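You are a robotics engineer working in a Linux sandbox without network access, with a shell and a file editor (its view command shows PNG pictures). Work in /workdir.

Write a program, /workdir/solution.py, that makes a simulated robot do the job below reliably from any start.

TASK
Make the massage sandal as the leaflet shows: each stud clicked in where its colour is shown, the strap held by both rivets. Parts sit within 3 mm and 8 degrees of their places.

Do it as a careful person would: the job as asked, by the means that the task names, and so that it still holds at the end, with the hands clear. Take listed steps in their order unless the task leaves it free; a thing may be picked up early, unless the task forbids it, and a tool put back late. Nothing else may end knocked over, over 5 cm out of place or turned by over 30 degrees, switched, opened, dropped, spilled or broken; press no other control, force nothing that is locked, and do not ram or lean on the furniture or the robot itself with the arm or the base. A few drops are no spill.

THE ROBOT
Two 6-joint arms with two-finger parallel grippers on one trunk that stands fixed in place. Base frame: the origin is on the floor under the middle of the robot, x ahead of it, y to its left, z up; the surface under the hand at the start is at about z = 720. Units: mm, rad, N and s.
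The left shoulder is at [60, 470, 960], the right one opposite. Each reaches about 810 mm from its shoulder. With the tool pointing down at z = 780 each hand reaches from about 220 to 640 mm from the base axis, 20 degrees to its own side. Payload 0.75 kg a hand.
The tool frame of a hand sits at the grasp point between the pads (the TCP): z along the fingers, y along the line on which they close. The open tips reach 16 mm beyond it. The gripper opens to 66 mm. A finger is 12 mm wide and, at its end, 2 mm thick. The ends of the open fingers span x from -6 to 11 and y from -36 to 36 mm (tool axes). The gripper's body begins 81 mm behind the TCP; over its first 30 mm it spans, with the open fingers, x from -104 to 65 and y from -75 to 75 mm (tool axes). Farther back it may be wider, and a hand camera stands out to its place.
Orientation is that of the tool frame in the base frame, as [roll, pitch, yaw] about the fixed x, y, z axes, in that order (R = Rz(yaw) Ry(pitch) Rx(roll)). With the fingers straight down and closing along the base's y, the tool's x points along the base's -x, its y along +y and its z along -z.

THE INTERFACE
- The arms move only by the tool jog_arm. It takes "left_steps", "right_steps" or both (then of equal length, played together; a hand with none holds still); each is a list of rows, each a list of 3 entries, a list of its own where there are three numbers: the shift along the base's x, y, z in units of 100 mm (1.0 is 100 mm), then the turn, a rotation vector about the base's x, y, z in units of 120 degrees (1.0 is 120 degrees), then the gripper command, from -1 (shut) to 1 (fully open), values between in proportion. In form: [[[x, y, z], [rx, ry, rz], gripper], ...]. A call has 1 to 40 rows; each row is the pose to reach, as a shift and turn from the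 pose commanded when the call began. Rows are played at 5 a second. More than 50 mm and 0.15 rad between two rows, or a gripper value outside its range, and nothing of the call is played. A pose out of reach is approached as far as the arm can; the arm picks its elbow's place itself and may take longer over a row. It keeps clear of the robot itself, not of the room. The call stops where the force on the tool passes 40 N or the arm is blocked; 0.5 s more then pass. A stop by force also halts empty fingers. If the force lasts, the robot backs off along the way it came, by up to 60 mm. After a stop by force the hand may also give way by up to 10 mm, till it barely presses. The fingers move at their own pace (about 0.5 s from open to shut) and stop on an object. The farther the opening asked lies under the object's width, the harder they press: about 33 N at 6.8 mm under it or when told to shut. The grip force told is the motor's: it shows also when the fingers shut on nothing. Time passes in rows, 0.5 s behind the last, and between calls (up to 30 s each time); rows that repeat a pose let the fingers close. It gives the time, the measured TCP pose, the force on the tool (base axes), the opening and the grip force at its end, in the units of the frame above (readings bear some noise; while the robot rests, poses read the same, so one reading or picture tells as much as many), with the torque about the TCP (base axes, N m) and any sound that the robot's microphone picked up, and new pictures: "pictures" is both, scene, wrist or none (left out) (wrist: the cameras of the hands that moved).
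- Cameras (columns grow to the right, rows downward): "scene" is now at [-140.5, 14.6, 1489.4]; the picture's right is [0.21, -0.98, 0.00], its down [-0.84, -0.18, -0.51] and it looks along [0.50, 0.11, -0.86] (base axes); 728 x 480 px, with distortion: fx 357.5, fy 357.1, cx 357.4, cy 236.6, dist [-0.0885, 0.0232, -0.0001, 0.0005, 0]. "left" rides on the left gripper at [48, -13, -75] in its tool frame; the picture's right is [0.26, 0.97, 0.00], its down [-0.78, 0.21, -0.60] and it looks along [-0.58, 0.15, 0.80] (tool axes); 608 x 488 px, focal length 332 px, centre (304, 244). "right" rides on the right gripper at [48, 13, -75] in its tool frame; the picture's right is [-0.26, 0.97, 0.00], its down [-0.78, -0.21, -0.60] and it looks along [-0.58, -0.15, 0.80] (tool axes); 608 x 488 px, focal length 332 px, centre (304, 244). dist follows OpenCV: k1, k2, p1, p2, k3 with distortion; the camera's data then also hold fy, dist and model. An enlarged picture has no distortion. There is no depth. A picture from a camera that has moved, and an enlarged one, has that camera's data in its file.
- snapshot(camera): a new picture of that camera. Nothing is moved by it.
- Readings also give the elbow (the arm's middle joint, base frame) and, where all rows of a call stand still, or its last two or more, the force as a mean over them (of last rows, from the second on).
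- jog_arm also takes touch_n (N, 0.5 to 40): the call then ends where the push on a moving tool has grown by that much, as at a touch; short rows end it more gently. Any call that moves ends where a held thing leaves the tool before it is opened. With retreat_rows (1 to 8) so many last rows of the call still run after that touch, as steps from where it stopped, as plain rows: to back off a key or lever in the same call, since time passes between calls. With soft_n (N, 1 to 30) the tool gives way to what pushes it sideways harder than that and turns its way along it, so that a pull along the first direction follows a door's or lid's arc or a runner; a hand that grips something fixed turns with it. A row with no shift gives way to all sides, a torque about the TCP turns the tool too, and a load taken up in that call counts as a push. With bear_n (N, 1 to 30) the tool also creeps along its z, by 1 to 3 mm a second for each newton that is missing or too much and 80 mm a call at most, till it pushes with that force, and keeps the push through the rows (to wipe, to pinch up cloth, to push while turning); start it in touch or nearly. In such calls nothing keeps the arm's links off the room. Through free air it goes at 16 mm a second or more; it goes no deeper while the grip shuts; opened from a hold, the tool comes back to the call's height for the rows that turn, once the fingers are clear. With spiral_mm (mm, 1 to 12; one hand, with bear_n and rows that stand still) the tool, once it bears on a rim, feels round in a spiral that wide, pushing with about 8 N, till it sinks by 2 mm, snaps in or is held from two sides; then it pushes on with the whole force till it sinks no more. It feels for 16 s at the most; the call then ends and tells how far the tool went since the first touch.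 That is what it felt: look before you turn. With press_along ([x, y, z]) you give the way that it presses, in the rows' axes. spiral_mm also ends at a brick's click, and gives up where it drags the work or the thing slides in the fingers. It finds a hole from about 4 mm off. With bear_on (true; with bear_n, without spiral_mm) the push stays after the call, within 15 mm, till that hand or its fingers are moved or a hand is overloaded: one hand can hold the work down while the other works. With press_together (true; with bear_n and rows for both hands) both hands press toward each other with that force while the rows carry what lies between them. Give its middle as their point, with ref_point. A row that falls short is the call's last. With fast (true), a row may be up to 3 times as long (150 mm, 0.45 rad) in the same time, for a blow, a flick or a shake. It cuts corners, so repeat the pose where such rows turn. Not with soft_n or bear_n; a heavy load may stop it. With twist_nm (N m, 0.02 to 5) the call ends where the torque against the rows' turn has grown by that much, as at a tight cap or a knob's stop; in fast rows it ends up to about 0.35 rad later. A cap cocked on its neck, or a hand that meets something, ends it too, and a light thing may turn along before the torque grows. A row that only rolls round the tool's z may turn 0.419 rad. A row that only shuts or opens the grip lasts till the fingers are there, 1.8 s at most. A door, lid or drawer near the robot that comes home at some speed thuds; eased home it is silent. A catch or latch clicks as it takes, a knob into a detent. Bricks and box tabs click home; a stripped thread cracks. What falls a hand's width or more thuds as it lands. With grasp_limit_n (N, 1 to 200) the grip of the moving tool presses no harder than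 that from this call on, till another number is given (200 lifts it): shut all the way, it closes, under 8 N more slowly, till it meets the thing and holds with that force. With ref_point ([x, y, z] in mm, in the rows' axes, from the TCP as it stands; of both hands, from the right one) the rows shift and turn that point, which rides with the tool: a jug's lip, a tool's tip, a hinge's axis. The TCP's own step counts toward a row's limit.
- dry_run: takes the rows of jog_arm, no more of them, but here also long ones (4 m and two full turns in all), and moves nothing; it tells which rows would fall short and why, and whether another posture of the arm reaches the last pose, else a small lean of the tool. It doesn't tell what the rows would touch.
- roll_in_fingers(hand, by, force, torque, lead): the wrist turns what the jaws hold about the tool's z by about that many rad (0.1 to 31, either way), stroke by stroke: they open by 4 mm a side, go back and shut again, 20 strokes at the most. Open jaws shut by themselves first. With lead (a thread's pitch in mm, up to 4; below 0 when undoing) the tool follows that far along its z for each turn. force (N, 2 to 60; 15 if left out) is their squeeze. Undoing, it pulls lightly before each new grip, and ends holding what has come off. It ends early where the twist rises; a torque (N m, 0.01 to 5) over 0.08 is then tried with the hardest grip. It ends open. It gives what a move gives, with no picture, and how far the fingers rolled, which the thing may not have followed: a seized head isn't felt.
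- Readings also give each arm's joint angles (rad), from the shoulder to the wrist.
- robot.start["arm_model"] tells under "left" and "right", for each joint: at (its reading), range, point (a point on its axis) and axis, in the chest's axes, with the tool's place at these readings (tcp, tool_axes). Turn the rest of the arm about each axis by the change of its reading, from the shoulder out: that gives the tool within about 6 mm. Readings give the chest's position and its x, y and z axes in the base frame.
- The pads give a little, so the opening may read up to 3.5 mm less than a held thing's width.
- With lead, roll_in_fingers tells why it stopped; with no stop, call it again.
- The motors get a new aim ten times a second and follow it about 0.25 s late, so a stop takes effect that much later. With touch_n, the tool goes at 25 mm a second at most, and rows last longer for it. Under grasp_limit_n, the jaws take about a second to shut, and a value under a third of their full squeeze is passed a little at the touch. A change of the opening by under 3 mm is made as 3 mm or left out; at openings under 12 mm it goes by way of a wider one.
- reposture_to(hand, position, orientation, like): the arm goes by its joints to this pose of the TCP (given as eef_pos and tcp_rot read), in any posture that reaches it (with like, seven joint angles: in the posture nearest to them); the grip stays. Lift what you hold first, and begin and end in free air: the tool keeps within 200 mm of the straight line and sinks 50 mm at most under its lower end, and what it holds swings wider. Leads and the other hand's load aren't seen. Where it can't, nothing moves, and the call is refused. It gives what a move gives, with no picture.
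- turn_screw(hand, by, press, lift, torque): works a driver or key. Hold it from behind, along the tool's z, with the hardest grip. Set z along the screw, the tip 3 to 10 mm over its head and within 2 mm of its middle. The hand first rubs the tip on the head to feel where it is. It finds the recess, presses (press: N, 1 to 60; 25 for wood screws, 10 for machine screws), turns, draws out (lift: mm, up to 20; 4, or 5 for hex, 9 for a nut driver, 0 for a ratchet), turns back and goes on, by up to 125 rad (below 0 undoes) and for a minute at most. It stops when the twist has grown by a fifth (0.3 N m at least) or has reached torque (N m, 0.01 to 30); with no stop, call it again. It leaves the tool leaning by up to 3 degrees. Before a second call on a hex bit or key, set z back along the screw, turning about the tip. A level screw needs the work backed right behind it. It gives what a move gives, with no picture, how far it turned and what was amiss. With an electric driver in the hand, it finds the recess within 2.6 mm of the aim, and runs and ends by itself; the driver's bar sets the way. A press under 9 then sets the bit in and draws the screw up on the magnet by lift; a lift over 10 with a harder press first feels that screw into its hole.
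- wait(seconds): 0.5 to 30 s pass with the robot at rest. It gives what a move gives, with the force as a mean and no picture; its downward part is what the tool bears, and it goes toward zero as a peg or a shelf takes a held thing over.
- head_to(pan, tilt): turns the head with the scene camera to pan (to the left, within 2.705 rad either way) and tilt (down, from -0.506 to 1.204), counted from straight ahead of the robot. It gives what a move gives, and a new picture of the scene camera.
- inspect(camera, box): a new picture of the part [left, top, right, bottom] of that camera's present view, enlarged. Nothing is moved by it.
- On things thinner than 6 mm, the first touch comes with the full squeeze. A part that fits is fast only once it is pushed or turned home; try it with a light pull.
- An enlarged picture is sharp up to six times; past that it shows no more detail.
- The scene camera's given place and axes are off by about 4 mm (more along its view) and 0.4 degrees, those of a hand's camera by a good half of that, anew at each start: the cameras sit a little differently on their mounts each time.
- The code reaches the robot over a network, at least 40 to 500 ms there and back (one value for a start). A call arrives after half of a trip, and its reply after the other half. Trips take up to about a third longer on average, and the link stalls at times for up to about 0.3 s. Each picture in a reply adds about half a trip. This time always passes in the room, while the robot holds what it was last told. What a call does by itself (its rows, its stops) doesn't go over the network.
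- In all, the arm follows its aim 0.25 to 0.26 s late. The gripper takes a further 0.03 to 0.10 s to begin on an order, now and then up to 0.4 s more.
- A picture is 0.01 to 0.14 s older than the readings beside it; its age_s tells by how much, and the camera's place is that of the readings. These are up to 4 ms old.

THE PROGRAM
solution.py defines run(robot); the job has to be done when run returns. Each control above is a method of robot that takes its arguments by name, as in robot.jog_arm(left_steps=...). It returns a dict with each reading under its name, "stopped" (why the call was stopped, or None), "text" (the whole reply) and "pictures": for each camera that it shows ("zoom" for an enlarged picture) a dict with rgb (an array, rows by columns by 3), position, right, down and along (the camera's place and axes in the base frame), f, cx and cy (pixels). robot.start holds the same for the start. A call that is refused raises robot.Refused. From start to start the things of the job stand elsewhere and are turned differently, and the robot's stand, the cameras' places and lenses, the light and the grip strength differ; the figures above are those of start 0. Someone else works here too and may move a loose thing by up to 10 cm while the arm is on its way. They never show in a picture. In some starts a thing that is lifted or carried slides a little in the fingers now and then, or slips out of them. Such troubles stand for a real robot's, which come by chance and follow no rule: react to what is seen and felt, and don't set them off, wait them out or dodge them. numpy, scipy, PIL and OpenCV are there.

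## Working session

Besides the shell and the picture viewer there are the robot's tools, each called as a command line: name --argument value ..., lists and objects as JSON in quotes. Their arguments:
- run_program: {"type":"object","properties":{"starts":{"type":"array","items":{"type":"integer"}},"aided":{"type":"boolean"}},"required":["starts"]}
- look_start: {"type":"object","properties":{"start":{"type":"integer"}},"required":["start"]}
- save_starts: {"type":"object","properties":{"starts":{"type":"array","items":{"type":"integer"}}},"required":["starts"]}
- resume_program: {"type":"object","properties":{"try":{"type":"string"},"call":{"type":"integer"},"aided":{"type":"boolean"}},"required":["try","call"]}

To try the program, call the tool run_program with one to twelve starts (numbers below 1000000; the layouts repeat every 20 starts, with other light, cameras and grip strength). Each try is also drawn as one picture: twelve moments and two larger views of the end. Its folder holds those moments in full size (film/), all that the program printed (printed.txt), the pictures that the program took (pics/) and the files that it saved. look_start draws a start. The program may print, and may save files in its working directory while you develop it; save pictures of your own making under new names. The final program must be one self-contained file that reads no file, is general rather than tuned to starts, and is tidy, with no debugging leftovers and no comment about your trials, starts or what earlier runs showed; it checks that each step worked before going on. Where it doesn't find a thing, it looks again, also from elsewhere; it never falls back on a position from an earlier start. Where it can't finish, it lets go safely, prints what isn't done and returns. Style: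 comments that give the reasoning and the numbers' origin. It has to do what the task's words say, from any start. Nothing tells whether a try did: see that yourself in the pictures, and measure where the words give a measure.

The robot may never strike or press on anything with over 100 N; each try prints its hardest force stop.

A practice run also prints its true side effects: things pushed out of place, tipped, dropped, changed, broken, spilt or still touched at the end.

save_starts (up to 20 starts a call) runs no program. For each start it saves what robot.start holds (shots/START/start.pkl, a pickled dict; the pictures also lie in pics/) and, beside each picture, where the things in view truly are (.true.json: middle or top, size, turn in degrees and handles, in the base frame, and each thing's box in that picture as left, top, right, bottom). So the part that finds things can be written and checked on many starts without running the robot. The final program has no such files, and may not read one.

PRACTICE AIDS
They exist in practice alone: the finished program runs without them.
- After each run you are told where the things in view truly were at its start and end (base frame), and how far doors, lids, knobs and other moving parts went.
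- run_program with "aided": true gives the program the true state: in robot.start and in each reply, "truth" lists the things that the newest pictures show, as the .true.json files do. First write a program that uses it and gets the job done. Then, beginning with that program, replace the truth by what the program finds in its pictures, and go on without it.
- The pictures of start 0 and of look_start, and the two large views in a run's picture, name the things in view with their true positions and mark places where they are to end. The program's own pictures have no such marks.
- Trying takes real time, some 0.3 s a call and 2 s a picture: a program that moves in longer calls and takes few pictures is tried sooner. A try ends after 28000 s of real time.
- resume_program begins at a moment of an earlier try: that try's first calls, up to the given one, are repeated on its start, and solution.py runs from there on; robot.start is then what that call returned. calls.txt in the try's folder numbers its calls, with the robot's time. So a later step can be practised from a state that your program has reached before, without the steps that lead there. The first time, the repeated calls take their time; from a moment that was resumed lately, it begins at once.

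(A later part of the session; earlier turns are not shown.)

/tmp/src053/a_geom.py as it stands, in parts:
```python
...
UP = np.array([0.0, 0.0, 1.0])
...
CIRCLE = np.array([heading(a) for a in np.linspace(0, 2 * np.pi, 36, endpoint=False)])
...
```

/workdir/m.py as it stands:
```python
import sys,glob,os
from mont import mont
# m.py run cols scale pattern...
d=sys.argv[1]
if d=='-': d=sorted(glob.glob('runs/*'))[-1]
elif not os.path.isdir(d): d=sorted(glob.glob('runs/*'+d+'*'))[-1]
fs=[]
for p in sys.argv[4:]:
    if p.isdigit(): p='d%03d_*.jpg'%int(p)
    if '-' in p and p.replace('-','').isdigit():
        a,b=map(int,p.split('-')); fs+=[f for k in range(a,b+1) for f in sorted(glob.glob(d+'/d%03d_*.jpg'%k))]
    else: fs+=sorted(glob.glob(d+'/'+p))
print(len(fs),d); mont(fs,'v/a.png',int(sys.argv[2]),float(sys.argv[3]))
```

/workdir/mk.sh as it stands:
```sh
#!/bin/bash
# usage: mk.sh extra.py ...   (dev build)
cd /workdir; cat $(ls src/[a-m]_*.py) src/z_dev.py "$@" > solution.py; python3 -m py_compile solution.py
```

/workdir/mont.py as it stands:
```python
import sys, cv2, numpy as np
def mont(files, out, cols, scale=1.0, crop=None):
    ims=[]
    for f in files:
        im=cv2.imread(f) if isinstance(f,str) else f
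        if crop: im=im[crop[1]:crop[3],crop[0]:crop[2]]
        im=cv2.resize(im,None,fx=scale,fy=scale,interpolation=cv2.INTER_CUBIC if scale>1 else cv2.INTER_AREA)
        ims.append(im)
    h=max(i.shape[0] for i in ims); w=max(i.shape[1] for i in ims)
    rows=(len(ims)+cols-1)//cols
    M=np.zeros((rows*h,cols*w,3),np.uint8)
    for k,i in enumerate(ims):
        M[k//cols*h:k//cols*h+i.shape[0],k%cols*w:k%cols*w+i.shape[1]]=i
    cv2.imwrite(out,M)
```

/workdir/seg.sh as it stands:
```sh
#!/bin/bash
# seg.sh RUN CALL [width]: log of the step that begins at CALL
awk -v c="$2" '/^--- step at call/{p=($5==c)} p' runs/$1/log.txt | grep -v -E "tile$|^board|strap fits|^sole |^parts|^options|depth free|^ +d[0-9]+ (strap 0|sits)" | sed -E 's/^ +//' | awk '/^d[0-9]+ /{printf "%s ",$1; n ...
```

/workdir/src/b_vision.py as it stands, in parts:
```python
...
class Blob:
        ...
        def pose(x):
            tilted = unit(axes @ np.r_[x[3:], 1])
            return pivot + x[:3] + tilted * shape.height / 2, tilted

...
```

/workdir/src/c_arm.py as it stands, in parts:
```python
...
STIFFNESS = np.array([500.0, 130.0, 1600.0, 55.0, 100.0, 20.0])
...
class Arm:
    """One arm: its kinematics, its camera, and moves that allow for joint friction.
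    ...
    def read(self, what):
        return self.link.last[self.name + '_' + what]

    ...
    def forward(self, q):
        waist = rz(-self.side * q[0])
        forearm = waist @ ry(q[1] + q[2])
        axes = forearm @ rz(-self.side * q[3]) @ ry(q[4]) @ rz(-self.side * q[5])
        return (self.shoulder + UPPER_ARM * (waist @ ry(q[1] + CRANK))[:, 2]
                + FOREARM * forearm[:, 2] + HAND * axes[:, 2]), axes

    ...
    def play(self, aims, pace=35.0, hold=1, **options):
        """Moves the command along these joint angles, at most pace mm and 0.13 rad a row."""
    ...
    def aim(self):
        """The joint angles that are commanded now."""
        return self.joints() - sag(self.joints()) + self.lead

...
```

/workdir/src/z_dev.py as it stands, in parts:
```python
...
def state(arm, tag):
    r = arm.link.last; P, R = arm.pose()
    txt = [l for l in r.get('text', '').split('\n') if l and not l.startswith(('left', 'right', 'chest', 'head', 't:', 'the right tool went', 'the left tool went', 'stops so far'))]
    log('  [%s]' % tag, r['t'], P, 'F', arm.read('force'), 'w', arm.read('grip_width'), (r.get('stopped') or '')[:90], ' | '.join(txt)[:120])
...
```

```bash
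cd /workdir && grep -n "\[press\|\[dome\|\[bear\|\[felt\|^SET\|^PRESSED\|let off" runs/065_start3058/log.txt | cut -c1-130 | head -90; grep -n "def press" -A32 src/c_arm.py; grep -n "def bear" -A10 src/c_arm.py
```

```text
108:  [bear 3.3] 144.8 [530.2, 142.3, 779.9] F [-1.8, 2.1, 1.3] w 18.2  
111:  [felt 9.8 [ 2.2 -0.4]] 148.4 [530.7, 142.3, 773.4] F [-2.7, 0.5, 5.8] w 18.2 stopped in row 5 (left hand): it sank and bears
112:SET red 0 True attempt 0 ([534.0, 145.0, 756.0], 136.0, 0)
189:  [dome 2.1] 272.0 [282.0, 118.1, 786.1] F [-0.5, -1.2, 5.9] w 0.0  
190:  [press 7] 274.0 [282.1, 117.7, 785.7] F [-0.1, 0.5, 8.7] w 0.0  
192:  [press 14] 276.1 [281.4, 118.6, 784.9] F [-3.0, 4.1, 20.1] w 0.0  heard: snap
193:  [let off] 277.8 [281.4, 118.6, 785.2] F [-0.8, -0.1, 7.5] w 0.0  
194:PRESSED 0 True False ([280.0, 123.0, 756.0], 148.0, 0)
253:  [bear 9.1] 361.9 [494.0, 68.5, 773.6] F [-3.7, 4.0, 8.9] w 11.5  
254:  [press 7] 364.7 [494.9, 67.8, 772.6] F [-6.7, 7.9, 21.2] w 11.5  
255:  [press 12] 366.9 [495.2, 67.3, 771.9] F [-6.0, 5.5, 26.6] w 11.5  
256:  [let off] 369.1 [495.2, 67.1, 772.6] F [-1.2, 0.5, 12.9] w 11.5  
257:SET blue 9 False attempt 0 ([497.0, 70.0, 756.0], 171.0, 0)
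284:  [dome 1.1] 419.4 [497.5, 64.4, 784.9] F [-2.5, 2.7, 5.1] w 0.0  
285:  [press 7] 422.2 [498.9, 63.4, 783.4] F [-3.9, 4.1, 15.4] w 0.0  
286:  [press 14] 425.0 [499.3, 62.8, 782.9] F [-6.5, 4.5, 24.5] w 0.0  
287:  [press 21] 427.8 [499.5, 62.6, 782.5] F [-8.1, 7.6, 33.5] w 0.0  
288:  [press 24] 429.6 [499.4, 62.6, 782.1] F [-8.0, 6.7, 36.7] w 0.0  
289:  [let off] 432.8 [499.5, 62.9, 783.8] F [-1.1, 1.2, 10.2] w 0.0  
290:PRESSED 9 False True ([498.0, 70.0, 756.0], 172.0, 0)
319:  [dome 0.6] 488.3 [497.6, 64.0, 784.4] F [-5.2, 5.5, 6.3] w 0.0  
320:  [press 7] 491.1 [498.5, 63.0, 783.2] F [-6.1, 4.9, 17.9] w 0.0  
321:  [press 14] 493.8 [498.8, 62.5, 782.7] F [-4.8, 4.8, 26.8] w 0.0  
323:PRESSED 9 True True ([496.0, 73.0, 756.0], 162.0, 0)
386:  [bear 8.3] 575.8 [455.3, 52.9, 773.8] F [-4.8, -7.1, 6.8] w 14.4  
388:  [press 7] 578.8 [455.6, 53.6, 772.6] F [-5.4, -7.4, 18.2] w 14.4  heard: snap
389:  [let off] 580.8 [455.7, 53.8, 772.5] F [-1.8, -2.4, 6.6] w 14.4  
390:SET yellow 8 True attempt 0 ([460.0, 59.0, 756.0], -135.0, 0)
449:  [bear 1.8] 658.0 [304.1, 90.4, 780.5] F [-2.5, -4.4, 5.4] w 11.5  
458:  [felt 8.0 [-1.  1.]] 677.7 [303.0, 89.9, 774.2] F [-6.7, -15.2, 13.2] w 11.5  
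464:  [press 7] 681.3 [303.0, 91.0, 772.6] F [-5.9, -15.7, 21.6] w 11.5  heard: snap
465:  [let off] 683.1 [303.0, 91.1, 772.5] F [-2.0, -8.8, 14.5] w 11.5  
466:SET blue 2 True attempt 0 ([305.0, 97.0, 755.0], -90.0, 0)
527:  [bear 5.6] 766.4 [316.4, 136.1, 770.9] F [-3.1, 1.7, 6.1] w 14.4  
528:  [press 7] 768.3 [316.6, 136.0, 770.5] F [-3.7, 3.8, 15.6] w 14.4  
529:  [press 14] 770.3 [316.7, 136.0, 770.3] F [-3.1, 2.8, 25.3] w 14.4  
530:  [let off] 772.0 [316.6, 136.0, 770.7] F [-2.8, 3.2, 12.8] w 14.4  
531:SET yellow 1 False attempt 0 ([314.0, 133.0, 757.0], 59.0, 0)
558:  [dome 2.1] 822.4 [314.9, 127.3, 785.1] F [2.4, -2.2, 0.1] w 0.0  
559:  [press 7] 824.3 [314.2, 128.2, 783.7] F [-0.4, 1.6, 6.2] w 0.0  
560:  [press 14] 826.3 [314.2, 128.0, 783.2] F [-1.6, 1.3, 17.0] w 0.0  
562:  [press 21] 828.2 [314.7, 127.7, 782.2] F [-1.9, 4.3, 26.7] w 0.0  heard: snap
563:  [let off] 830.4 [314.7, 127.7, 782.7] F [1.1, -1.0, 5.3] w 0.0  
564:PRESSED 1 True False ([313.0, 133.0, 756.0], 59.0, 0)
661:  [bear -0.8] 978.5 [382.4, 98.1, 781.9] F [-0.7, 0.6, 6.9] w 11.5  
690:  [bear 8.2] 997.8 [381.0, 101.5, 774.2] F [-2.9, 3.6, 7.1] w 11.5  
691:  [press 7] 999.9 [381.6, 100.9, 773.5] F [-4.0, 5.6, 19.0] w 11.5  
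693:  [press 14] 1002.1 [381.8, 101.0, 770.8] F [-3.9, 3.9, 25.2] w 11.5  heard: snap
694:  [let off] 1004.2 [381.5, 101.1, 771.1] F [0.0, 2.4, 8.0] w 11.5  
695:SET blue 5 True attempt 1 ([382.0, 95.0, 755.0], 60.0, 0)
754:  [bear 8.0] 1082.3 [466.8, 95.4, 774.1] F [-8.0, -10.2, 6.0] w 18.2  
755:  [press 7] 1085.5 [468.3, 96.8, 773.7] F [-1.6, -3.0, 16.2] w 18.2  
757:  [press 14] 1088.7 [468.5, 97.4, 771.7] F [-8.7, -13.9, 28.9] w 18.2  heard: snap
758:  [let off] 1091.5 [468.3, 97.5, 771.8] F [-1.0, -3.4, 4.1] w 18.2  
759:SET red 7 True attempt 0 ([472.0, 104.0, 756.0], -164.0, 0)
862:  [bear 1.2] 1254.3 [342.7, 89.8, 780.3] F [-2.5, 3.3, 4.5] w 14.4  
891:  [bear -0.6] 1273.7 [341.2, 86.7, 781.7] F [-0.3, 1.8, 5.1] w 14.4  
921:  [bear 0.7] 1294.9 [343.4, 87.9, 780.9] F [-4.1, 3.6, 5.5] w 14.4  
931:  [felt 7.3 [0.5 0.8]] 1304.1 [342.3, 88.8, 773.7] F [-0.4, 1.3, 3.1] w 14.4 stopped in row 5 (left hand): it sank and bears a
936:  [press 7] 1307.2 [342.3, 88.9, 773.3] F [-1.4, 2.3, 10.4] w 14.4  
938:  [press 14] 1309.4 [342.2, 89.2, 771.9] F [-2.8, 2.3, 19.7] w 14.4  heard: snap
939:  [let off] 1311.3 [342.0, 89.2, 772.3] F [-2.2, 0.4, 0.8] w 14.4  
940:SET yellow 4 True attempt 2 ([341.0, 85.0, 756.0], 105.0, 0)
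1074:  [bear 8.3] 1531.0 [347.6, 125.9, 773.9] F [-4.9, 4.2, 8.4] w 18.2  
1076:  [press 7] 1533.2 [347.6, 126.1, 772.5] F [-1.6, 1.6, 16.0] w 18.2  heard: snap
1077:  [let off] 1534.8 [347.6, 126.0, 772.7] F [-4.8, 3.2, 6.2] w 18.2  
1078:SET red 3 True attempt 0 ([347.0, 122.0, 756.0], 136.0, 0)
1175:  [bear 7.6] 1684.4 [417.6, 76.5, 773.1] F [-2.8, -3.8, 5.6] w 14.4  
1177:  [press 7] 1687.3 [418.4, 76.6, 771.6] F [-5.7, -7.2, 17.8] w 14.4  heard: snap
1178:  [let off] 1689.3 [418.5, 77.0, 771.6] F [-1.2, -1.3, 2.5] w 14.4  
1179:SET yellow 6 True attempt 0 ([421.0, 87.0, 756.0], -74.0, 0)
1229:  [bear [-6.6 -6.7 -6.6 -6.7]] 1763.9 [419.1, 79.5, 808.2] F [0.9, -1.4, 5.2] w 48.3  
1235:  [press 7] 1768.1 [419.3, 79.5, 808.0] F [-3.2, 2.1, 17.4] w 48.3  
1236:  [let off] 1769.8 [419.3, 79.4, 808.0] F [4.1, -1.8, 13.1] w 48.3  
1336:  [bear 0.5] 1955.8 [382.0, 130.3, 789.1] F [-2.4, 4.0, 2.7] w 10.9  
1367:  [bear -0.6] 1977.4 [381.5, 128.5, 789.3] F [-1.3, 2.4, 5.9] w 10.9  
1397:  [bear 11.2] 1998.4 [377.2, 131.2, 778.3] F [-1.3, 2.6, 2.2] w 10.9  
1398:  [press 7] 2000.6 [377.6, 130.6, 777.1] F [-4.8, 5.2, 14.9] w 10.9  
1399:  [press 14] 2002.8 [377.8, 130.8, 774.3] F [-3.5, 5.1, 20.9] w 10.9  
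1400:  [press 19] 2004.7 [377.9, 130.5, 774.1] F [-3.0, 5.2, 27.2] w 10.9  
1401:  [let off] 2006.9 [378.1, 130.7, 774.5] F [-6.0, 2.7, 8.9] w 10.9  
1402:SET brass 10 False attempt 2 ([390.0, 134.0, 758.0], 134.0, 0)
1425:  [dome 1.4] 2057.0 [384.5, 128.6, 786.4] F [-3.1, 4.2, 6.6] w 0.0  
1426:  [press 7] 2059.2 [385.2, 128.1, 785.3] F [-3.3, 3.3, 15.7] w 0.0  
1428:  [press 14] 2061.4 [384.9, 128.0, 784.2] F [-3.9, 4.6, 24.5] w 0.0  heard: snap
1429:  [let off] 2063.3 [385.1, 128.2, 785.0] F [-2.8, 4.7, 9.0] w 0.0  
1430:PRESSED 10 True False ([390.0, 133.0, 756.0], 135.0, 0)
1554:  [bear 11.9] 2278.5 [365.3, 51.1, 777.0] F [-3.8, -6.9, 6.9] w 10.9  
1556:  [press 7] 2281.3 [365.7, 51.7, 775.4] F [-3.3, -8.9, 16.5] w 10.9  heard: snap
1557:  [let off] 2283.1 [365.6, 51.9, 775.4] F [-2.8, -5.1, 3.4] w 10.9  
325:    def press(self, force):
326-        """Pushes down till it hears a click or reads this force, and lets off again.
327-
328-        A command that just lies lower would also push outward, nearly as hard, because
329-        the shoulder is soft and the elbow stiff. So each joint's aim is led by just
330-        the torque that an upright force needs."""
331-        start, clicks, top = self.aim(), self.link.clicks, self.pose()[0][2]
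332-        levers = np.array([self.forward(start + d)[0][2] - self.forward(start)[0][2] for d in np.eye(6) * 1e-4]) * 10
333-        asked = 0.0
334-        while asked < 2 * force and self.link.clicks == clicks and self.pose()[0][2] > top - 25:
335-            more = min(7.0, force - self.read('force')[2])
336-            if more < 1.5 or self.meets_plinth(start - levers / STIFFNESS * (asked + more), 3):
337-                break
338-            if self.play([start - levers / STIFFNESS * n for n in (asked, asked + more)], pace=3):
339-                return      # the robot has let off by itself
340-            asked += more
341-            state(self, 'press %.0f' % asked)  #DEV
342-        self.play([start - levers / STIFFNESS * n for n in (asked, 0)], pace=8)
343-        state(self, 'let off')  #DEV
344-
345-    # -------------------------------------------------------- the camera
346-    def view(self, picture):
347-        view = View(picture, *self.reading())
348-        view.mounted = view.origin + self.mount, view.axes
349-        return self.carried(view)
350-
351-    def carried(self, view):
352-        """Puts a view of this hand's camera where the hand is now taken to be."""
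353-        view.origin, view.axes = self.place_of(view.mounted[0]), self.pose()[1] @ view.mounted[1]
354-        return view
355-
356-    def look(self):
357-        pictures = self.link.last['pictures']
313:    def bear(self, force, seconds):
314-        """Creeps down till it bears with this force."""
315-        self.jog([STILL] * int(5 * seconds), bear_n=force, press_along=[0, 0, -1])
316-        self.lead[1] = friction_band(self.joints())[1]
317-
318-    def give_way(self):
319-        self.jog([STILL] * 10, soft_n=2)
320-
321-    def feel(self, reach):
322-        """Feels round for a hole within reach (mm) with what it holds, and lets that sink in."""
323-        self.jog([STILL] * 5, bear_n=8, spiral_mm=reach, press_along=[0, 0, -1])
```

```bash
cd /workdir && grep -h "^PRESSED" runs/0[3-6]*/log.txt | awk '{print $3,$4}' | sort | uniq -c; grep -E "^PRESSED [0-9]+ (False|True True)" runs/0[2-6]*/log.txt | cut -c1-130; ./seg.sh 065_start3111 288 160 | tail -10; grep -n "SET blue 2" -B7 runs/065_start3111/log.txt | cut -c1-150;  grep -n "^PRESSED 2 True" -B8 runs/065_start3111/log.txt | cut -c1-150
```

```text
     10 False True
    154 True False
      2 True True
runs/033_start22/log.txt:PRESSED 2 False True ([307.0, -2.0, 759.0], 69.0, 77)
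runs/035_start27/log.txt:PRESSED 10 False True ([380.0, -161.0, 756.0], 103.0, 0)
runs/036_start28/log.txt:PRESSED 9 False True ([529.0, -163.0, 756.0], -165.0, 0)
runs/036_start37/log.txt:PRESSED 5 False True ([358.0, 96.0, 756.0], -119.0, 0)
runs/037_start43/log.txt:PRESSED 1 False True ([315.0, -35.0, 761.0], 6.0, 82)
runs/037_start43/log.txt:PRESSED 1 True True ([315.0, -35.0, 761.0], 11.0, 83)
runs/039_start47/log.txt:PRESSED 10 False True ([342.0, -112.0, 756.0], 91.0, 0)
runs/043_start1012/log.txt:PRESSED 9 False True ([447.0, -15.0, 756.0], -143.0, 0)
runs/043_start1012/log.txt:PRESSED 10 False True ([368.0, 26.0, 758.0], -24.0, 0)
runs/065_start3058/log.txt:PRESSED 9 False True ([498.0, 70.0, 756.0], 172.0, 0)
runs/065_start3058/log.txt:PRESSED 9 True True ([496.0, 73.0, 756.0], 162.0, 0)
runs/065_start3111/log.txt:PRESSED 2 False True ([311.0, -53.0, 756.0], -119.0, 0)
miss [-0.48, 1.84, 2.54] [-1.2, -4.4, 0.0]
miss [0.44, 1.48, 1.94] [-4.1, -4.6, -0.8]
miss [-0.25, -0.25, -0.07] [-3.3, -5.0, 0.4]
[dome -1.2] 636.1 [304.1, -56.8, 781.0] F [-3.7, -5.6, 7.7] w 0.0  
[press 7] 638.1 [304.8, -54.0, 780.1] F [-3.3, -6.5, 17.9] w 0.0  
[press 14] 640.1 [304.8, -54.0, 780.0] F [-3.7, -7.1, 28.0] w 0.0  
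[press 21] 642.2 [305.1, -53.9, 780.0] F [-5.3, -9.3, 37.3] w 0.0  
[let off] 644.4 [304.8, -53.8, 780.2] F [0.9, 0.7, 13.3] w 0.0  
PRESSED 2 False True ([311.0, -53.0, 756.0], -119.0, 0)
FAILED a blue part did not click
438-      ease [0.88, 0.01, -0.31] [1.3, 0.0, 0.0, -4.1, -1.1, 4.0] [-0.7, 3.3, 1.6]
439-      ease [0.21, 0.63, -0.62] [0.5, 4.8, 0.0, 2.4, -3.4, 0.2] [-0.6, 3.3, 2.5]
440-  [stroke 2.6 [0.2 0.6]] 575.3 [299.0, -56.1, 781.9] F [-0.6, 3.3, 2.5] w 11.6  
441-  [bear 9.1] 577.7 [299.7, -56.5, 775.4] F [-2.0, 7.2, 8.4] w 11.6  
442-  [press 7] 580.1 [300.4, -56.9, 774.9] F [-3.1, 10.2, 20.3] w 11.6  
443-  [press 13] 582.3 [301.2, -57.0, 772.7] F [-4.8, 12.1, 27.0] w 11.4  
444-  [let off] 584.3 [300.9, -57.4, 773.0] F [1.3, 1.6, 10.9] w 11.4  
445:SET blue 2 False attempt 0 ([311.0, -54.0, 756.0], -118.0, 0)
504-      miss [-0.68, -0.38, -0.63] [-1.0, -1.8, 0.5]
505-      miss [0.75, 1.22, 2.07] [0.0, 0.0, 0.9]
506-      miss [-0.52, -0.79, -1.03] [-2.6, -3.7, 0.9]
507-  [dome -0.5] 698.1 [302.8, -56.1, 781.8] F [-0.5, -1.3, 7.3] w 0.0  
508-  [press 7] 700.1 [302.8, -56.1, 781.7] F [-3.0, -5.6, 19.2] w 0.0  
509-    HEARD ['heard: snap']
510-  [press 14] 702.2 [302.8, -56.4, 780.9] F [-4.1, -7.5, 27.0] w 0.0  heard: snap
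511-  [let off] 704.0 [302.6, -56.3, 780.8] F [0.1, -0.8, 11.6] w 0.0  
512:PRESSED 2 True False ([311.0, -53.0, 755.0], -119.0, 0)
```

```bash
cd /workdir && sed -n 225,257p runs/065_start3058/log.txt | cut -c1-170; python3 m.py runs/065_start3058 3 0.9 54 56 64 65 72 73
```

```text
    d50 held
    held [6.2, -0.0, 19.0] 21.18 -0.0 [51.0, 17.0] [49.0, 11.0] 1
USE blue 21.18 -2.96 9 5.24
    arrived left [-0.34, -0.34, -0.0] [-0.19, -0.05, -0.01]
    spots 7 [15, 7, 8, 9]
    d51 sole
    sole [5.6, -0.1, 4.2] [-1.29, -1.6, 1.94] 95 93.0
      miss [-0.01, 0.97, 0.15] [-4.4, 3.9, 1.6]
    depth free-kept -1.3 moved 0.37 0.01
    d52 held
    held [6.1, 0.4, 19.0] 21.9 -0.01 [52.0, 17.0] [43.0, 17.0] 15
    d53 sole
    sole [-0.7, 0.07, 0.4] [-0.08, -0.14, 0.08] 141 141.0
    d54 close
    tip [1.1, -0.9, 12.5] [-0.02, 0.01, -1.0] hole [29.0] [-0.01, -0.01, 0.01]
      ease [-2.04, 0.37, -1.67] [0.6, 5.5, 0.0, 4.1, -7.2, -2.8] [-2.3, 1.5, 1.5]
    depth free-kept -1.08 moved 0.35 0.01
    d55 held
    held [6.0, 0.6, 18.9] 22.27 -0.0 [51.0, 17.0] [45.0, 17.0] 1
    d56 sole
    sole [0.27, -0.1, 0.05] [-0.27, 0.02, -0.1] 132 132.0
    d57 close
    tip [-2.03, 0.53, 2.45] [0.0, 0.02, -1.0] hole [15.0] [0.0, 0.02, 0.0]
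      ease [0.47, -0.63, 0.37] [-0.5, 2.1, 0.0, -2.0, -10.9, -0.9] [-2.1, 2.0, 1.1]
      ease [-0.29, -1.07, 0.56] [-0.12, 0.22, 2.25, -0.62, -0.49, 0.15] [-0.2, -0.3, 2.3]
      ease [-0.33, 2.81, -2.34] [-0.7, 1.1, 1.4, -4.0, -1.3, 1.4] [-2.2, 2.1, 0.9]
      ease [-0.43, -0.25, 0.67] [1.6, 3.0, 0.0, 10.2, -12.4, -6.0] [-1.0, 1.1, 2.3]
  [stroke 1.3 [-0.4 -0.3]] 359.4 [493.1, 69.3, 781.4] F [-1.0, 1.1, 2.3] w 11.5  
  [bear 9.1] 361.9 [494.0, 68.5, 773.6] F [-3.7, 4.0, 8.9] w 11.5  
  [press 7] 364.7 [494.9, 67.8, 772.6] F [-6.7, 7.9, 21.2] w 11.5  
  [press 12] 366.9 [495.2, 67.3, 771.9] F [-6.0, 5.5, 26.6] w 11.5  
  [let off] 369.1 [495.2, 67.1, 772.6] F [-1.2, 0.5, 12.9] w 11.5  
SET blue 9 False attempt 0 ([497.0, 70.0, 756.0], 171.0, 0)
6 runs/065_start3058
```

View /workdir/v/a.png

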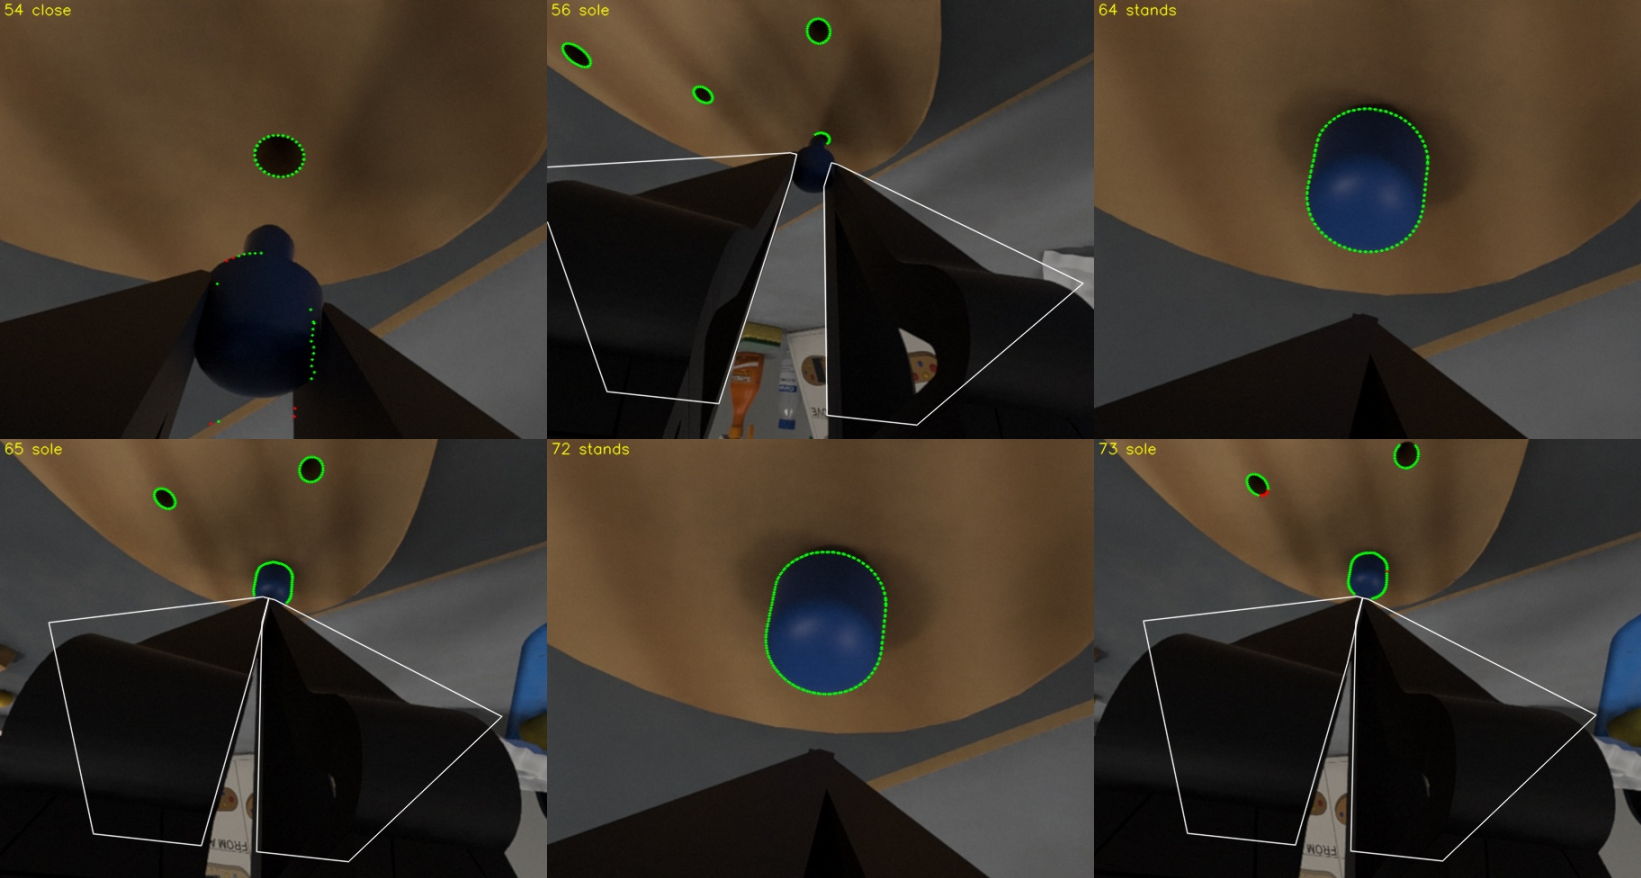

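```bash
cd /workdir && sed -n 168,215p src/c_arm.py; grep -n "\.press(" src/*.py; cat rs.sh; grep -n "silent" src/*.py | cut -c1-170; grep -n "^CIRCLE" src/*.py; grep -n "^PRESSED.*False True" -B36 runs/043_start1012/log.txt | grep -- "--- step\|\[press\|PRESSED\|dome"
```

```text
        if norm(self.offset - np.median(self.offsets, 0)) > 0:
            self.offsets.append(self.offset)
        self.offset, self.twist = np.median(self.offsets, 0), np.eye(3)

    # -------------------------------------------------------- moves
    def jog(self, rows, pictures='none', **options):
        """Plays rows of (shift, turn) from the pose commanded so far. Returns why it stopped, if so."""
        grip = float(np.clip(2 * self.opening / FULL_OPENING - 1, -1, 1))
        steps = [[(shift / 100).tolist(), (rotation / (2 * np.pi / 3)).tolist(), grip] for shift, rotation in rows]
        self.parked = False
        stopped = self.link.call('jog_arm', pictures=pictures, **{self.name + '_steps': steps}, **options)['stopped']
        if stopped or 'spiral_mm' in options:       # these leave the aim at the pose reached
            band = friction_band(self.joints())
            self.lead = np.clip(sag(self.joints()), -band, band)
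        if stopped: log('    STOPPED', stopped[:200])  #DEV
        if 'short' in self.link.last['text']: log('    SHORT', [l for l in self.link.last['text'].splitlines() if 'short' in l])  #DEV
        if self.kind and self.read('grip_width') < self.width * 0.6:
            self.kind = None
            raise Failed('it slipped out of the %s hand' % self.name)
        return stopped

    def play(self, aims, pace=35.0, hold=1, **options):
        """Moves the command along these joint angles, at most pace mm and 0.13 rad a row."""
        poses = [self.forward(aims[0])]
        for a, b in zip(aims, aims[1:]):
            count = 1
            while True:
                part = [self.forward(a + (b - a) * k / count) for k in range(count + 1)]
                longest = max(max(norm(p[0] - n[0]) / pace, norm(turn_vector(n[1] @ p[1].T)) / 0.13)
                              for p, n in zip(part, part[1:]))
                if longest <= 1:
                    break
                count = max(count + 1, int(count * longest))
            poses += part[1:]
        poses += poses[-1:] * hold
        for k in range(0, len(poses) - 1, 40):
            origin, axes = poses[k]
            stopped = self.jog([(p - origin, turn_vector(a @ axes.T)) for p, a in poses[k + 1:k + 41]],
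                               **(options if k + 41 >= len(poses) else dict(options, pictures='none')))
            if stopped:
                return stopped

    def aim(self):
        """The joint angles that are commanded now."""
        return self.joints() - sag(self.joints()) + self.lead

    def follow(self, path, **options):
        """Goes through these joint angles; a joint that reverses is given its friction band twice."""
src/f_skills.py:377:            arm.press(26)       # the head slides in the fingers at about 22 N, which reads as 26
src/f_skills.py:418:            arm.press(36)
src/f_skills.py:578:        arm.press(18)
#!/bin/bash
# usage: rs.sh run call steps [extra.py]  -> dev build that resumes from that checkpoint
cd /workdir; d=$(ls -d runs/*$1* | tail -1)
echo "RESUME = '$(base64 -w0 $d/ck$2.pkl)'
MOST_STEPS = $3" > exp/_r.py; ./mk.sh exp/_r.py $4; echo $d
src/f_skills.py:18:        self.silent = set()     # holes whose part was pressed on without a click
src/f_skills.py:375:        self.silent.discard(k)
src/f_skills.py:422:            self.silent.discard(k)
src/f_skills.py:423:        elif k in self.silent:      # pressed twice with all the force there is, so it may well be home
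src/f_skills.py:426:            self.silent.add(k)
src/f_skills.py:428:        log('PRESSED', k, k in world.clicked, k in self.silent, truth(self.link, KINDS[k], top))  #DEV
src/g_main.py:57:        left += ['a %s part was pressed hard but did not click' % KINDS[k] for k in self.silent & world.clicked]
src/a_geom.py:78:CIRCLE = np.array([heading(a) for a in np.linspace(0, 2 * np.pi, 36, endpoint=False)])
388-  [press 7] 478.9 [456.1, -16.3, 773.0] F [-7.6, -9.3, 17.0] w 11.7  
389-  [press 14] 481.5 [456.8, -15.7, 771.8] F [-6.9, -9.6, 26.8] w 11.4  
392---- step at call 252 t 487.5 cpu 38.88
416-  [dome 0.7] 520.7 [456.6, -14.9, 784.5] F [-4.8, -5.3, 6.8] w 0.0  
417-  [press 7] 523.2 [458.6, -13.0, 783.4] F [-6.2, -6.1, 17.8] w 0.0  
418-  [press 14] 525.7 [458.9, -12.6, 783.1] F [-7.6, -9.9, 26.0] w 0.0  
420:PRESSED 9 False True ([447.0, -15.0, 756.0], -143.0, 0)
1653-  [press 7] 2193.6 [377.2, 28.1, 776.3] F [0.2, 3.4, 10.9] w 10.8  
1654-  [press 14] 2195.7 [377.7, 28.2, 775.3] F [-1.6, 4.0, 18.7] w 10.8  
1655-  [press 21] 2197.8 [377.9, 28.2, 775.0] F [-3.7, 5.1, 29.5] w 11.1  
1658---- step at call 1108 t 2204.3 cpu 181.41
1681-  [dome 4.2] 2243.1 [389.6, 32.5, 788.1] F [-0.9, 1.3, 2.1] w 0.0  
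1682-  [press 7] 2245.2 [393.2, 34.6, 784.0] F [-1.0, 2.7, 10.4] w 0.0  
1683-  [press 14] 2247.4 [392.5, 41.6, 766.4] F [1.8, 2.4, 7.5] w 0.0  
1684-  [press 21] 2249.5 [387.1, 47.1, 747.8] F [1.9, 1.3, 6.2] w 0.0  
1686:PRESSED 10 False True ([368.0, 26.0, 758.0], -24.0, 0)
```

```bash
cd /workdir && cat > exp/rock.py <<'E'
def _press(self, force):
    start, clicks, top = self.aim(), self.link.clicks, self.pose()[0][2]
    leads = np.array([self.forward(start + d)[0] - self.forward(start)[0] for d in np.eye(6) * 1e-4]).T * 10 / STIFFNESS
    asked = 0.0
    while asked < 2 * force and self.link.clicks == clicks and self.pose()[0][2] > top - 25:
        more = min(7.0, force - self.read('force')[2])
        if more < 1.5: break
        if self.play([start - leads[2] * n for n in (asked, asked + more)], pace=3):
            return
        asked += more
        state(self, 'press %.0f' % asked)
    last = -UP * asked
    if force > 30:
        for amp in (6, 10):
            for k in range(0, 37, 6):
                if self.link.clicks > clicks: break
                new = CIRCLE[k % 36] * amp - UP * asked * 0.8
                if self.play([start + f @ leads for f in (last, new)], pace=4): return
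                last = new
                state(self, 'rock %s' % new.round(1))
    self.play([start + last @ leads, start], pace=8)
    state(self, 'let off')
Arm.press = _press
E
./rs.sh 065_start3058 168 1 exp/rock.py
```

```text
runs/065_start3058
```

resume_program --try "065_start3058" --call 168 --aided true

```text
start 3058: the program ran to its end; ended at 438 s after 27 calls; force stops 0; side effects: none; picture: runs/066_start3058/film.png
truly, at the start (base frame, mm): wooden sandal sole middle [530.0, 36.0, 742.0], turned -91.0 degrees; black sandal strap middle [294.0, -21.0, 758.0], turned 97.0 degrees; large red massage stud middle [444.0, 193.0, 741.0], turned -129.0 degrees; medium yellow massage stud middle [315.0, 297.0, 738.0], turned -99.0 degrees; small blue massage stud middle [424.0, -175.0, 746.0], turned -90.0 degrees; large red massage stud middle [552.0, -172.0, 741.0], turned 127.0 degrees; medium yellow massage stud middle [505.0, 249.0, 738.0], turned 14.0 degrees; small blue massage stud middle [311.0, 198.0, 736.0], turned -93.0 degrees; medium yellow massage stud middle [522.0, -268.0, 738.0], turned -7.0 degrees; large red massage stud middle [475.0, 326.0, 741.0], turned -134.0 degrees; medium yellow massage stud middle [424.0, -225.0, 746.0], turned -90.0 degrees; small blue massage stud middle [420.0, 295.0, 746.0], turned -90.0 degrees; brass rivet middle [394.0, -150.0, 736.0], turned -63.0 degrees; brass rivet middle [328.0, -200.0, 736.0], turned 27.0 degrees; grey work board middle [412.0, 35.0, 732.0], turned -90.0 degrees
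truly, at the end (base frame, mm): wooden sandal sole middle [379.0, 98.0, 742.0], turned -13.0 degrees; black sandal strap middle [294.0, -21.0, 758.0], turned 97.0 degrees; large red massage stud middle [444.0, 193.0, 741.0], turned -129.0 degrees; medium yellow massage stud middle [315.0, 297.0, 738.0], turned -99.0 degrees; small blue massage stud middle [424.0, -175.0, 746.0], turned -90.0 degrees; large red massage stud middle [552.0, -172.0, 741.0], turned 127.0 degrees; medium yellow massage stud middle [505.0, 249.0, 738.0], turned 14.0 degrees; small blue massage stud middle [311.0, 198.0, 737.0], turned -93.0 degrees; medium yellow massage stud middle [522.0, -268.0, 738.0], turned -7.0 degrees; large red massage stud middle [272.0, 123.0, 756.0], turned 150.0 degrees; medium yellow massage stud middle [424.0, -225.0, 746.0], turned -90.0 degrees; small blue massage stud middle [492.0, 78.0, 755.0], turned 176.0 degrees; brass rivet middle [395.0, -151.0, 736.0], turned -65.0 degrees; brass rivet middle [328.0, -200.0, 736.0], turned 27.0 degrees
Not done: 4 yellow part(s) not clicked in; 2 blue part(s) not clicked in; 2 red part(s) not clicked in; 2 brass part(s) not clicked in; the strap is not on the sole
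```

```bash
cd /workdir && tail -26 $(ls -d runs/* | tail -1)/log.txt | cut -c1-170
```

```text
    d3 tile
    d4 tile
parts [('re', 443, 190, 737), ('re', 548, -174, 744), ('bl', 306, 195, 736), ('bl', 421, -178, 750), ('ye', 421, -228, 750), ('ye', 314, 293, 738), ('ye', 520, -269, 738)
    arrived left [1.38, 0.06, 2.28] [-0.34, -0.06, -0.14]
    spots 7 [14, 13, 6, 15, 8, 7]
    d5 sole
    sole [5.1, -0.6, 4.5] [-1.86, -1.61, 1.63] 156 154.0
      miss [0.03, -1.17, 0.57] [0.4, -1.1, 2.0]
    d6 sole
    sole [-0.6, -0.44, 0.15] [-1.41, -0.58, -0.66] 210 202.0
    d7 stands
    STANDS blue [79.0] [79.0] [-0.18, 0.19, -0.64]
      miss [-0.26, 2.17, -0.41] [-4.6, 4.7, 1.2]
      miss [-0.53, -1.5, 0.79] [1.8, -2.0, -2.6]
      miss [-0.73, -0.15, -1.41] [1.6, -1.4, -2.9]
    d8 sole
    sole [0.45, -0.27, 0.67] [-0.51, -0.11, -0.07] 197 196.0
      miss [-0.48, -0.9, 0.08] [0.9, -0.8, 0.9]
      miss [-0.13, -0.16, -0.32] [-1.5, 1.5, 1.2]
  [dome 1.2] 418.9 [497.6, 63.9, 785.0] F [-3.1, 3.0, 5.7] w 0.0  
  [press 7] 421.6 [498.6, 62.6, 783.4] F [-5.0, 5.7, 17.2] w 0.0  
    HEARD ['heard: snap']
  [press 14] 424.4 [496.3, 63.5, 772.1] F [-2.0, 2.3, 19.7] w 0.0  heard: snap
  [let off] 426.8 [496.4, 63.7, 772.9] F [2.7, -1.7, 4.3] w 0.0  
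PRESSED 9 True False ([492.0, 78.0, 755.0], 176.0, 0)
END ['4 yellow part(s) not clicked in', '2 blue part(s) not clicked in', '2 red part(s) not clicked in', '2 brass part(s) not clicked in', 'the strap is not on the sole']
```

```bash
cd /workdir && ./rs.sh 065_start3058 198 1 exp/rock.py
```

```text
runs/065_start3058
```

resume_program --try "065_start3058" --call 198 --aided true

```text
start 3058: the program ran to its end; ended at 503 s after 26 calls; force stops 0; side effects: none; picture: runs/067_start3058/film.png
truly, at the start (base frame, mm): wooden sandal sole middle [530.0, 36.0, 742.0], turned -91.0 degrees; black sandal strap middle [294.0, -21.0, 758.0], turned 97.0 degrees; large red massage stud middle [444.0, 193.0, 741.0], turned -129.0 degrees; medium yellow massage stud middle [315.0, 297.0, 738.0], turned -99.0 degrees; small blue massage stud middle [424.0, -175.0, 746.0], turned -90.0 degrees; large red massage stud middle [552.0, -172.0, 741.0], turned 127.0 degrees; medium yellow massage stud middle [505.0, 249.0, 738.0], turned 14.0 degrees; small blue massage stud middle [311.0, 198.0, 736.0], turned -93.0 degrees; medium yellow massage stud middle [522.0, -268.0, 738.0], turned -7.0 degrees; large red massage stud middle [475.0, 326.0, 741.0], turned -134.0 degrees; medium yellow massage stud middle [424.0, -225.0, 746.0], turned -90.0 degrees; small blue massage stud middle [420.0, 295.0, 746.0], turned -90.0 degrees; brass rivet middle [394.0, -150.0, 736.0], turned -63.0 degrees; brass rivet middle [328.0, -200.0, 736.0], turned 27.0 degrees; grey work board middle [412.0, 35.0, 732.0], turned -90.0 degrees
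truly, at the end (base frame, mm): wooden sandal sole middle [387.0, 94.0, 742.0], turned -16.0 degrees; black sandal strap middle [294.0, -21.0, 758.0], turned 96.0 degrees; large red massage stud middle [444.0, 193.0, 741.0], turned -129.0 degrees; medium yellow massage stud middle [315.0, 297.0, 738.0], turned -99.0 degrees; small blue massage stud middle [424.0, -175.0, 746.0], turned -90.0 degrees; large red massage stud middle [552.0, -172.0, 741.0], turned 127.0 degrees; medium yellow massage stud middle [505.0, 249.0, 738.0], turned 14.0 degrees; small blue massage stud middle [311.0, 198.0, 737.0], turned -93.0 degrees; medium yellow massage stud middle [522.0, -268.0, 738.0], turned -7.0 degrees; large red massage stud middle [281.0, 124.0, 756.0], turned 147.0 degrees; medium yellow massage stud middle [424.0, -225.0, 746.0], turned -90.0 degrees; small blue massage stud middle [498.0, 69.0, 755.0], turned 171.0 degrees; brass rivet middle [395.0, -151.0, 736.0], turned -65.0 degrees; brass rivet middle [328.0, -200.0, 736.0], turned 27.0 degrees
Not done: 4 yellow part(s) not clicked in; 2 blue part(s) not clicked in; 2 red part(s) not clicked in; 2 brass part(s) not clicked in; the strap is not on the sole
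```

```bash
cd /workdir && grep -A30 "\[dome" $(ls -d runs/* | tail -1)/log.txt | cut -c1-150; ./rs.sh 065_start3111 288 1 exp/rock.py
```

```text
  [dome 0.7] 483.6 [496.5, 65.1, 784.5] F [-4.2, 3.5, 6.2] w 0.0  
  [press 7] 486.3 [496.8, 64.6, 783.7] F [-6.2, 5.0, 17.2] w 0.0  
    HEARD ['heard: snap']
  [press 14] 489.1 [496.9, 64.8, 782.3] F [-8.6, 8.2, 27.0] w 0.0  heard: snap
  [let off] 491.4 [496.9, 64.8, 783.0] F [-2.3, 2.0, 13.0] w 0.0  
PRESSED 9 True False ([498.0, 69.0, 755.0], 171.0, 0)
END ['4 yellow part(s) not clicked in', '2 blue part(s) not clicked in', '2 red part(s) not clicked in', '2 brass part(s) not clicked in', 'the strap 
runs/065_start3111
```

resume_program --try "065_start3111" --call 288 --aided true

```text
start 3111: the program ran to its end; ended at 656 s after 31 calls; force stops 1, the hardest at 42 N; side effects: none; picture: runs/068_start3111/film.png
truly, at the start (base frame, mm): wooden sandal sole middle [541.0, -60.0, 742.0], turned 30.0 degrees; black sandal strap middle [327.0, -162.0, 763.0], turned 98.0 degrees; large red massage stud middle [392.0, 40.0, 740.0], turned 180.0 degrees; medium yellow massage stud middle [315.0, 171.0, 738.0], turned -79.0 degrees; small blue massage stud middle [420.0, -310.0, 746.0], turned -90.0 degrees; large red massage stud middle [477.0, -257.0, 741.0], turned 171.0 degrees; medium yellow massage stud middle [529.0, 84.0, 738.0], turned -21.0 degrees; small blue massage stud middle [313.0, 57.0, 736.0], turned -73.0 degrees; medium yellow massage stud middle [502.0, -354.0, 738.0], turned -55.0 degrees; large red massage stud middle [510.0, 149.0, 741.0], turned 169.0 degrees; medium yellow massage stud middle [420.0, -360.0, 746.0], turned -90.0 degrees; small blue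 massage stud middle [420.0, 160.0, 746.0], turned -90.0 degrees; brass rivet middle [370.0, -310.0, 743.0], turned -90.0 degrees; brass rivet middle [281.0, -337.0, 736.0], turned -52.0 degrees; grey work board middle [410.0, -100.0, 732.0], turned -90.0 degrees; cream brush cup middle [610.0, -470.0, 768.0], turned -90.0 degrees
truly, at the end (base frame, mm): wooden sandal sole middle [391.0, -43.0, 742.0], turned -8.0 degrees; black sandal strap middle [324.0, -221.0, 763.0], turned 101.0 degrees; large red massage stud middle [476.0, -30.0, 756.0], turned 118.0 degrees; medium yellow massage stud middle [316.0, 171.0, 738.0], turned -79.0 degrees; large red massage stud middle [477.0, -257.0, 741.0], turned 171.0 degrees; medium yellow massage stud middle [529.0, 84.0, 738.0], turned -21.0 degrees; small blue massage stud middle [313.0, 57.0, 737.0], turned -73.0 degrees; medium yellow massage stud middle [503.0, -354.0, 738.0], turned -55.0 degrees; large red massage stud middle [351.0, -22.0, 756.0], turned 141.0 degrees; medium yellow massage stud middle [348.0, -59.0, 756.0], turned -133.0 degrees; small blue massage stud middle [311.0, -52.0, 755.0], turned -118.0 degrees; brass rivet middle [370.0, -310.0, 743.0], turned -90.0 degrees; brass rivet middle [395.0, -195.0, 736.0], turned 63.0 degrees
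Not done: 1 red part(s) not clicked in; 3 yellow part(s) not clicked in; 1 blue part(s) not clicked in; 2 brass part(s) not clicked in; the strap is not on the sole
```

```bash
cd /workdir && grep -A30 "\[dome" $(ls -d runs/* | tail -1)/log.txt | cut -c1-150
```

```text
  [dome -1.1] 636.4 [303.4, -57.2, 781.2] F [-5.1, -5.4, 8.3] w 0.0  
  [press 7] 638.4 [304.0, -56.6, 780.5] F [-5.3, -8.1, 19.9] w 0.0  
  [press 14] 640.4 [304.3, -56.1, 780.5] F [-9.5, -13.8, 29.5] w 0.0  
    HEARD ['heard: snap']
    STOPPED stopped in row 6 (right hand): the force on the tool passed its limit at 42 N (the readings are from after the stop); the commanded pose i
PRESSED 2 True False ([311.0, -52.0, 755.0], -118.0, 0)
END ['1 red part(s) not clicked in', '3 yellow part(s) not clicked in', '1 blue part(s) not clicked in', '2 brass part(s) not clicked in', 'the strap 
```

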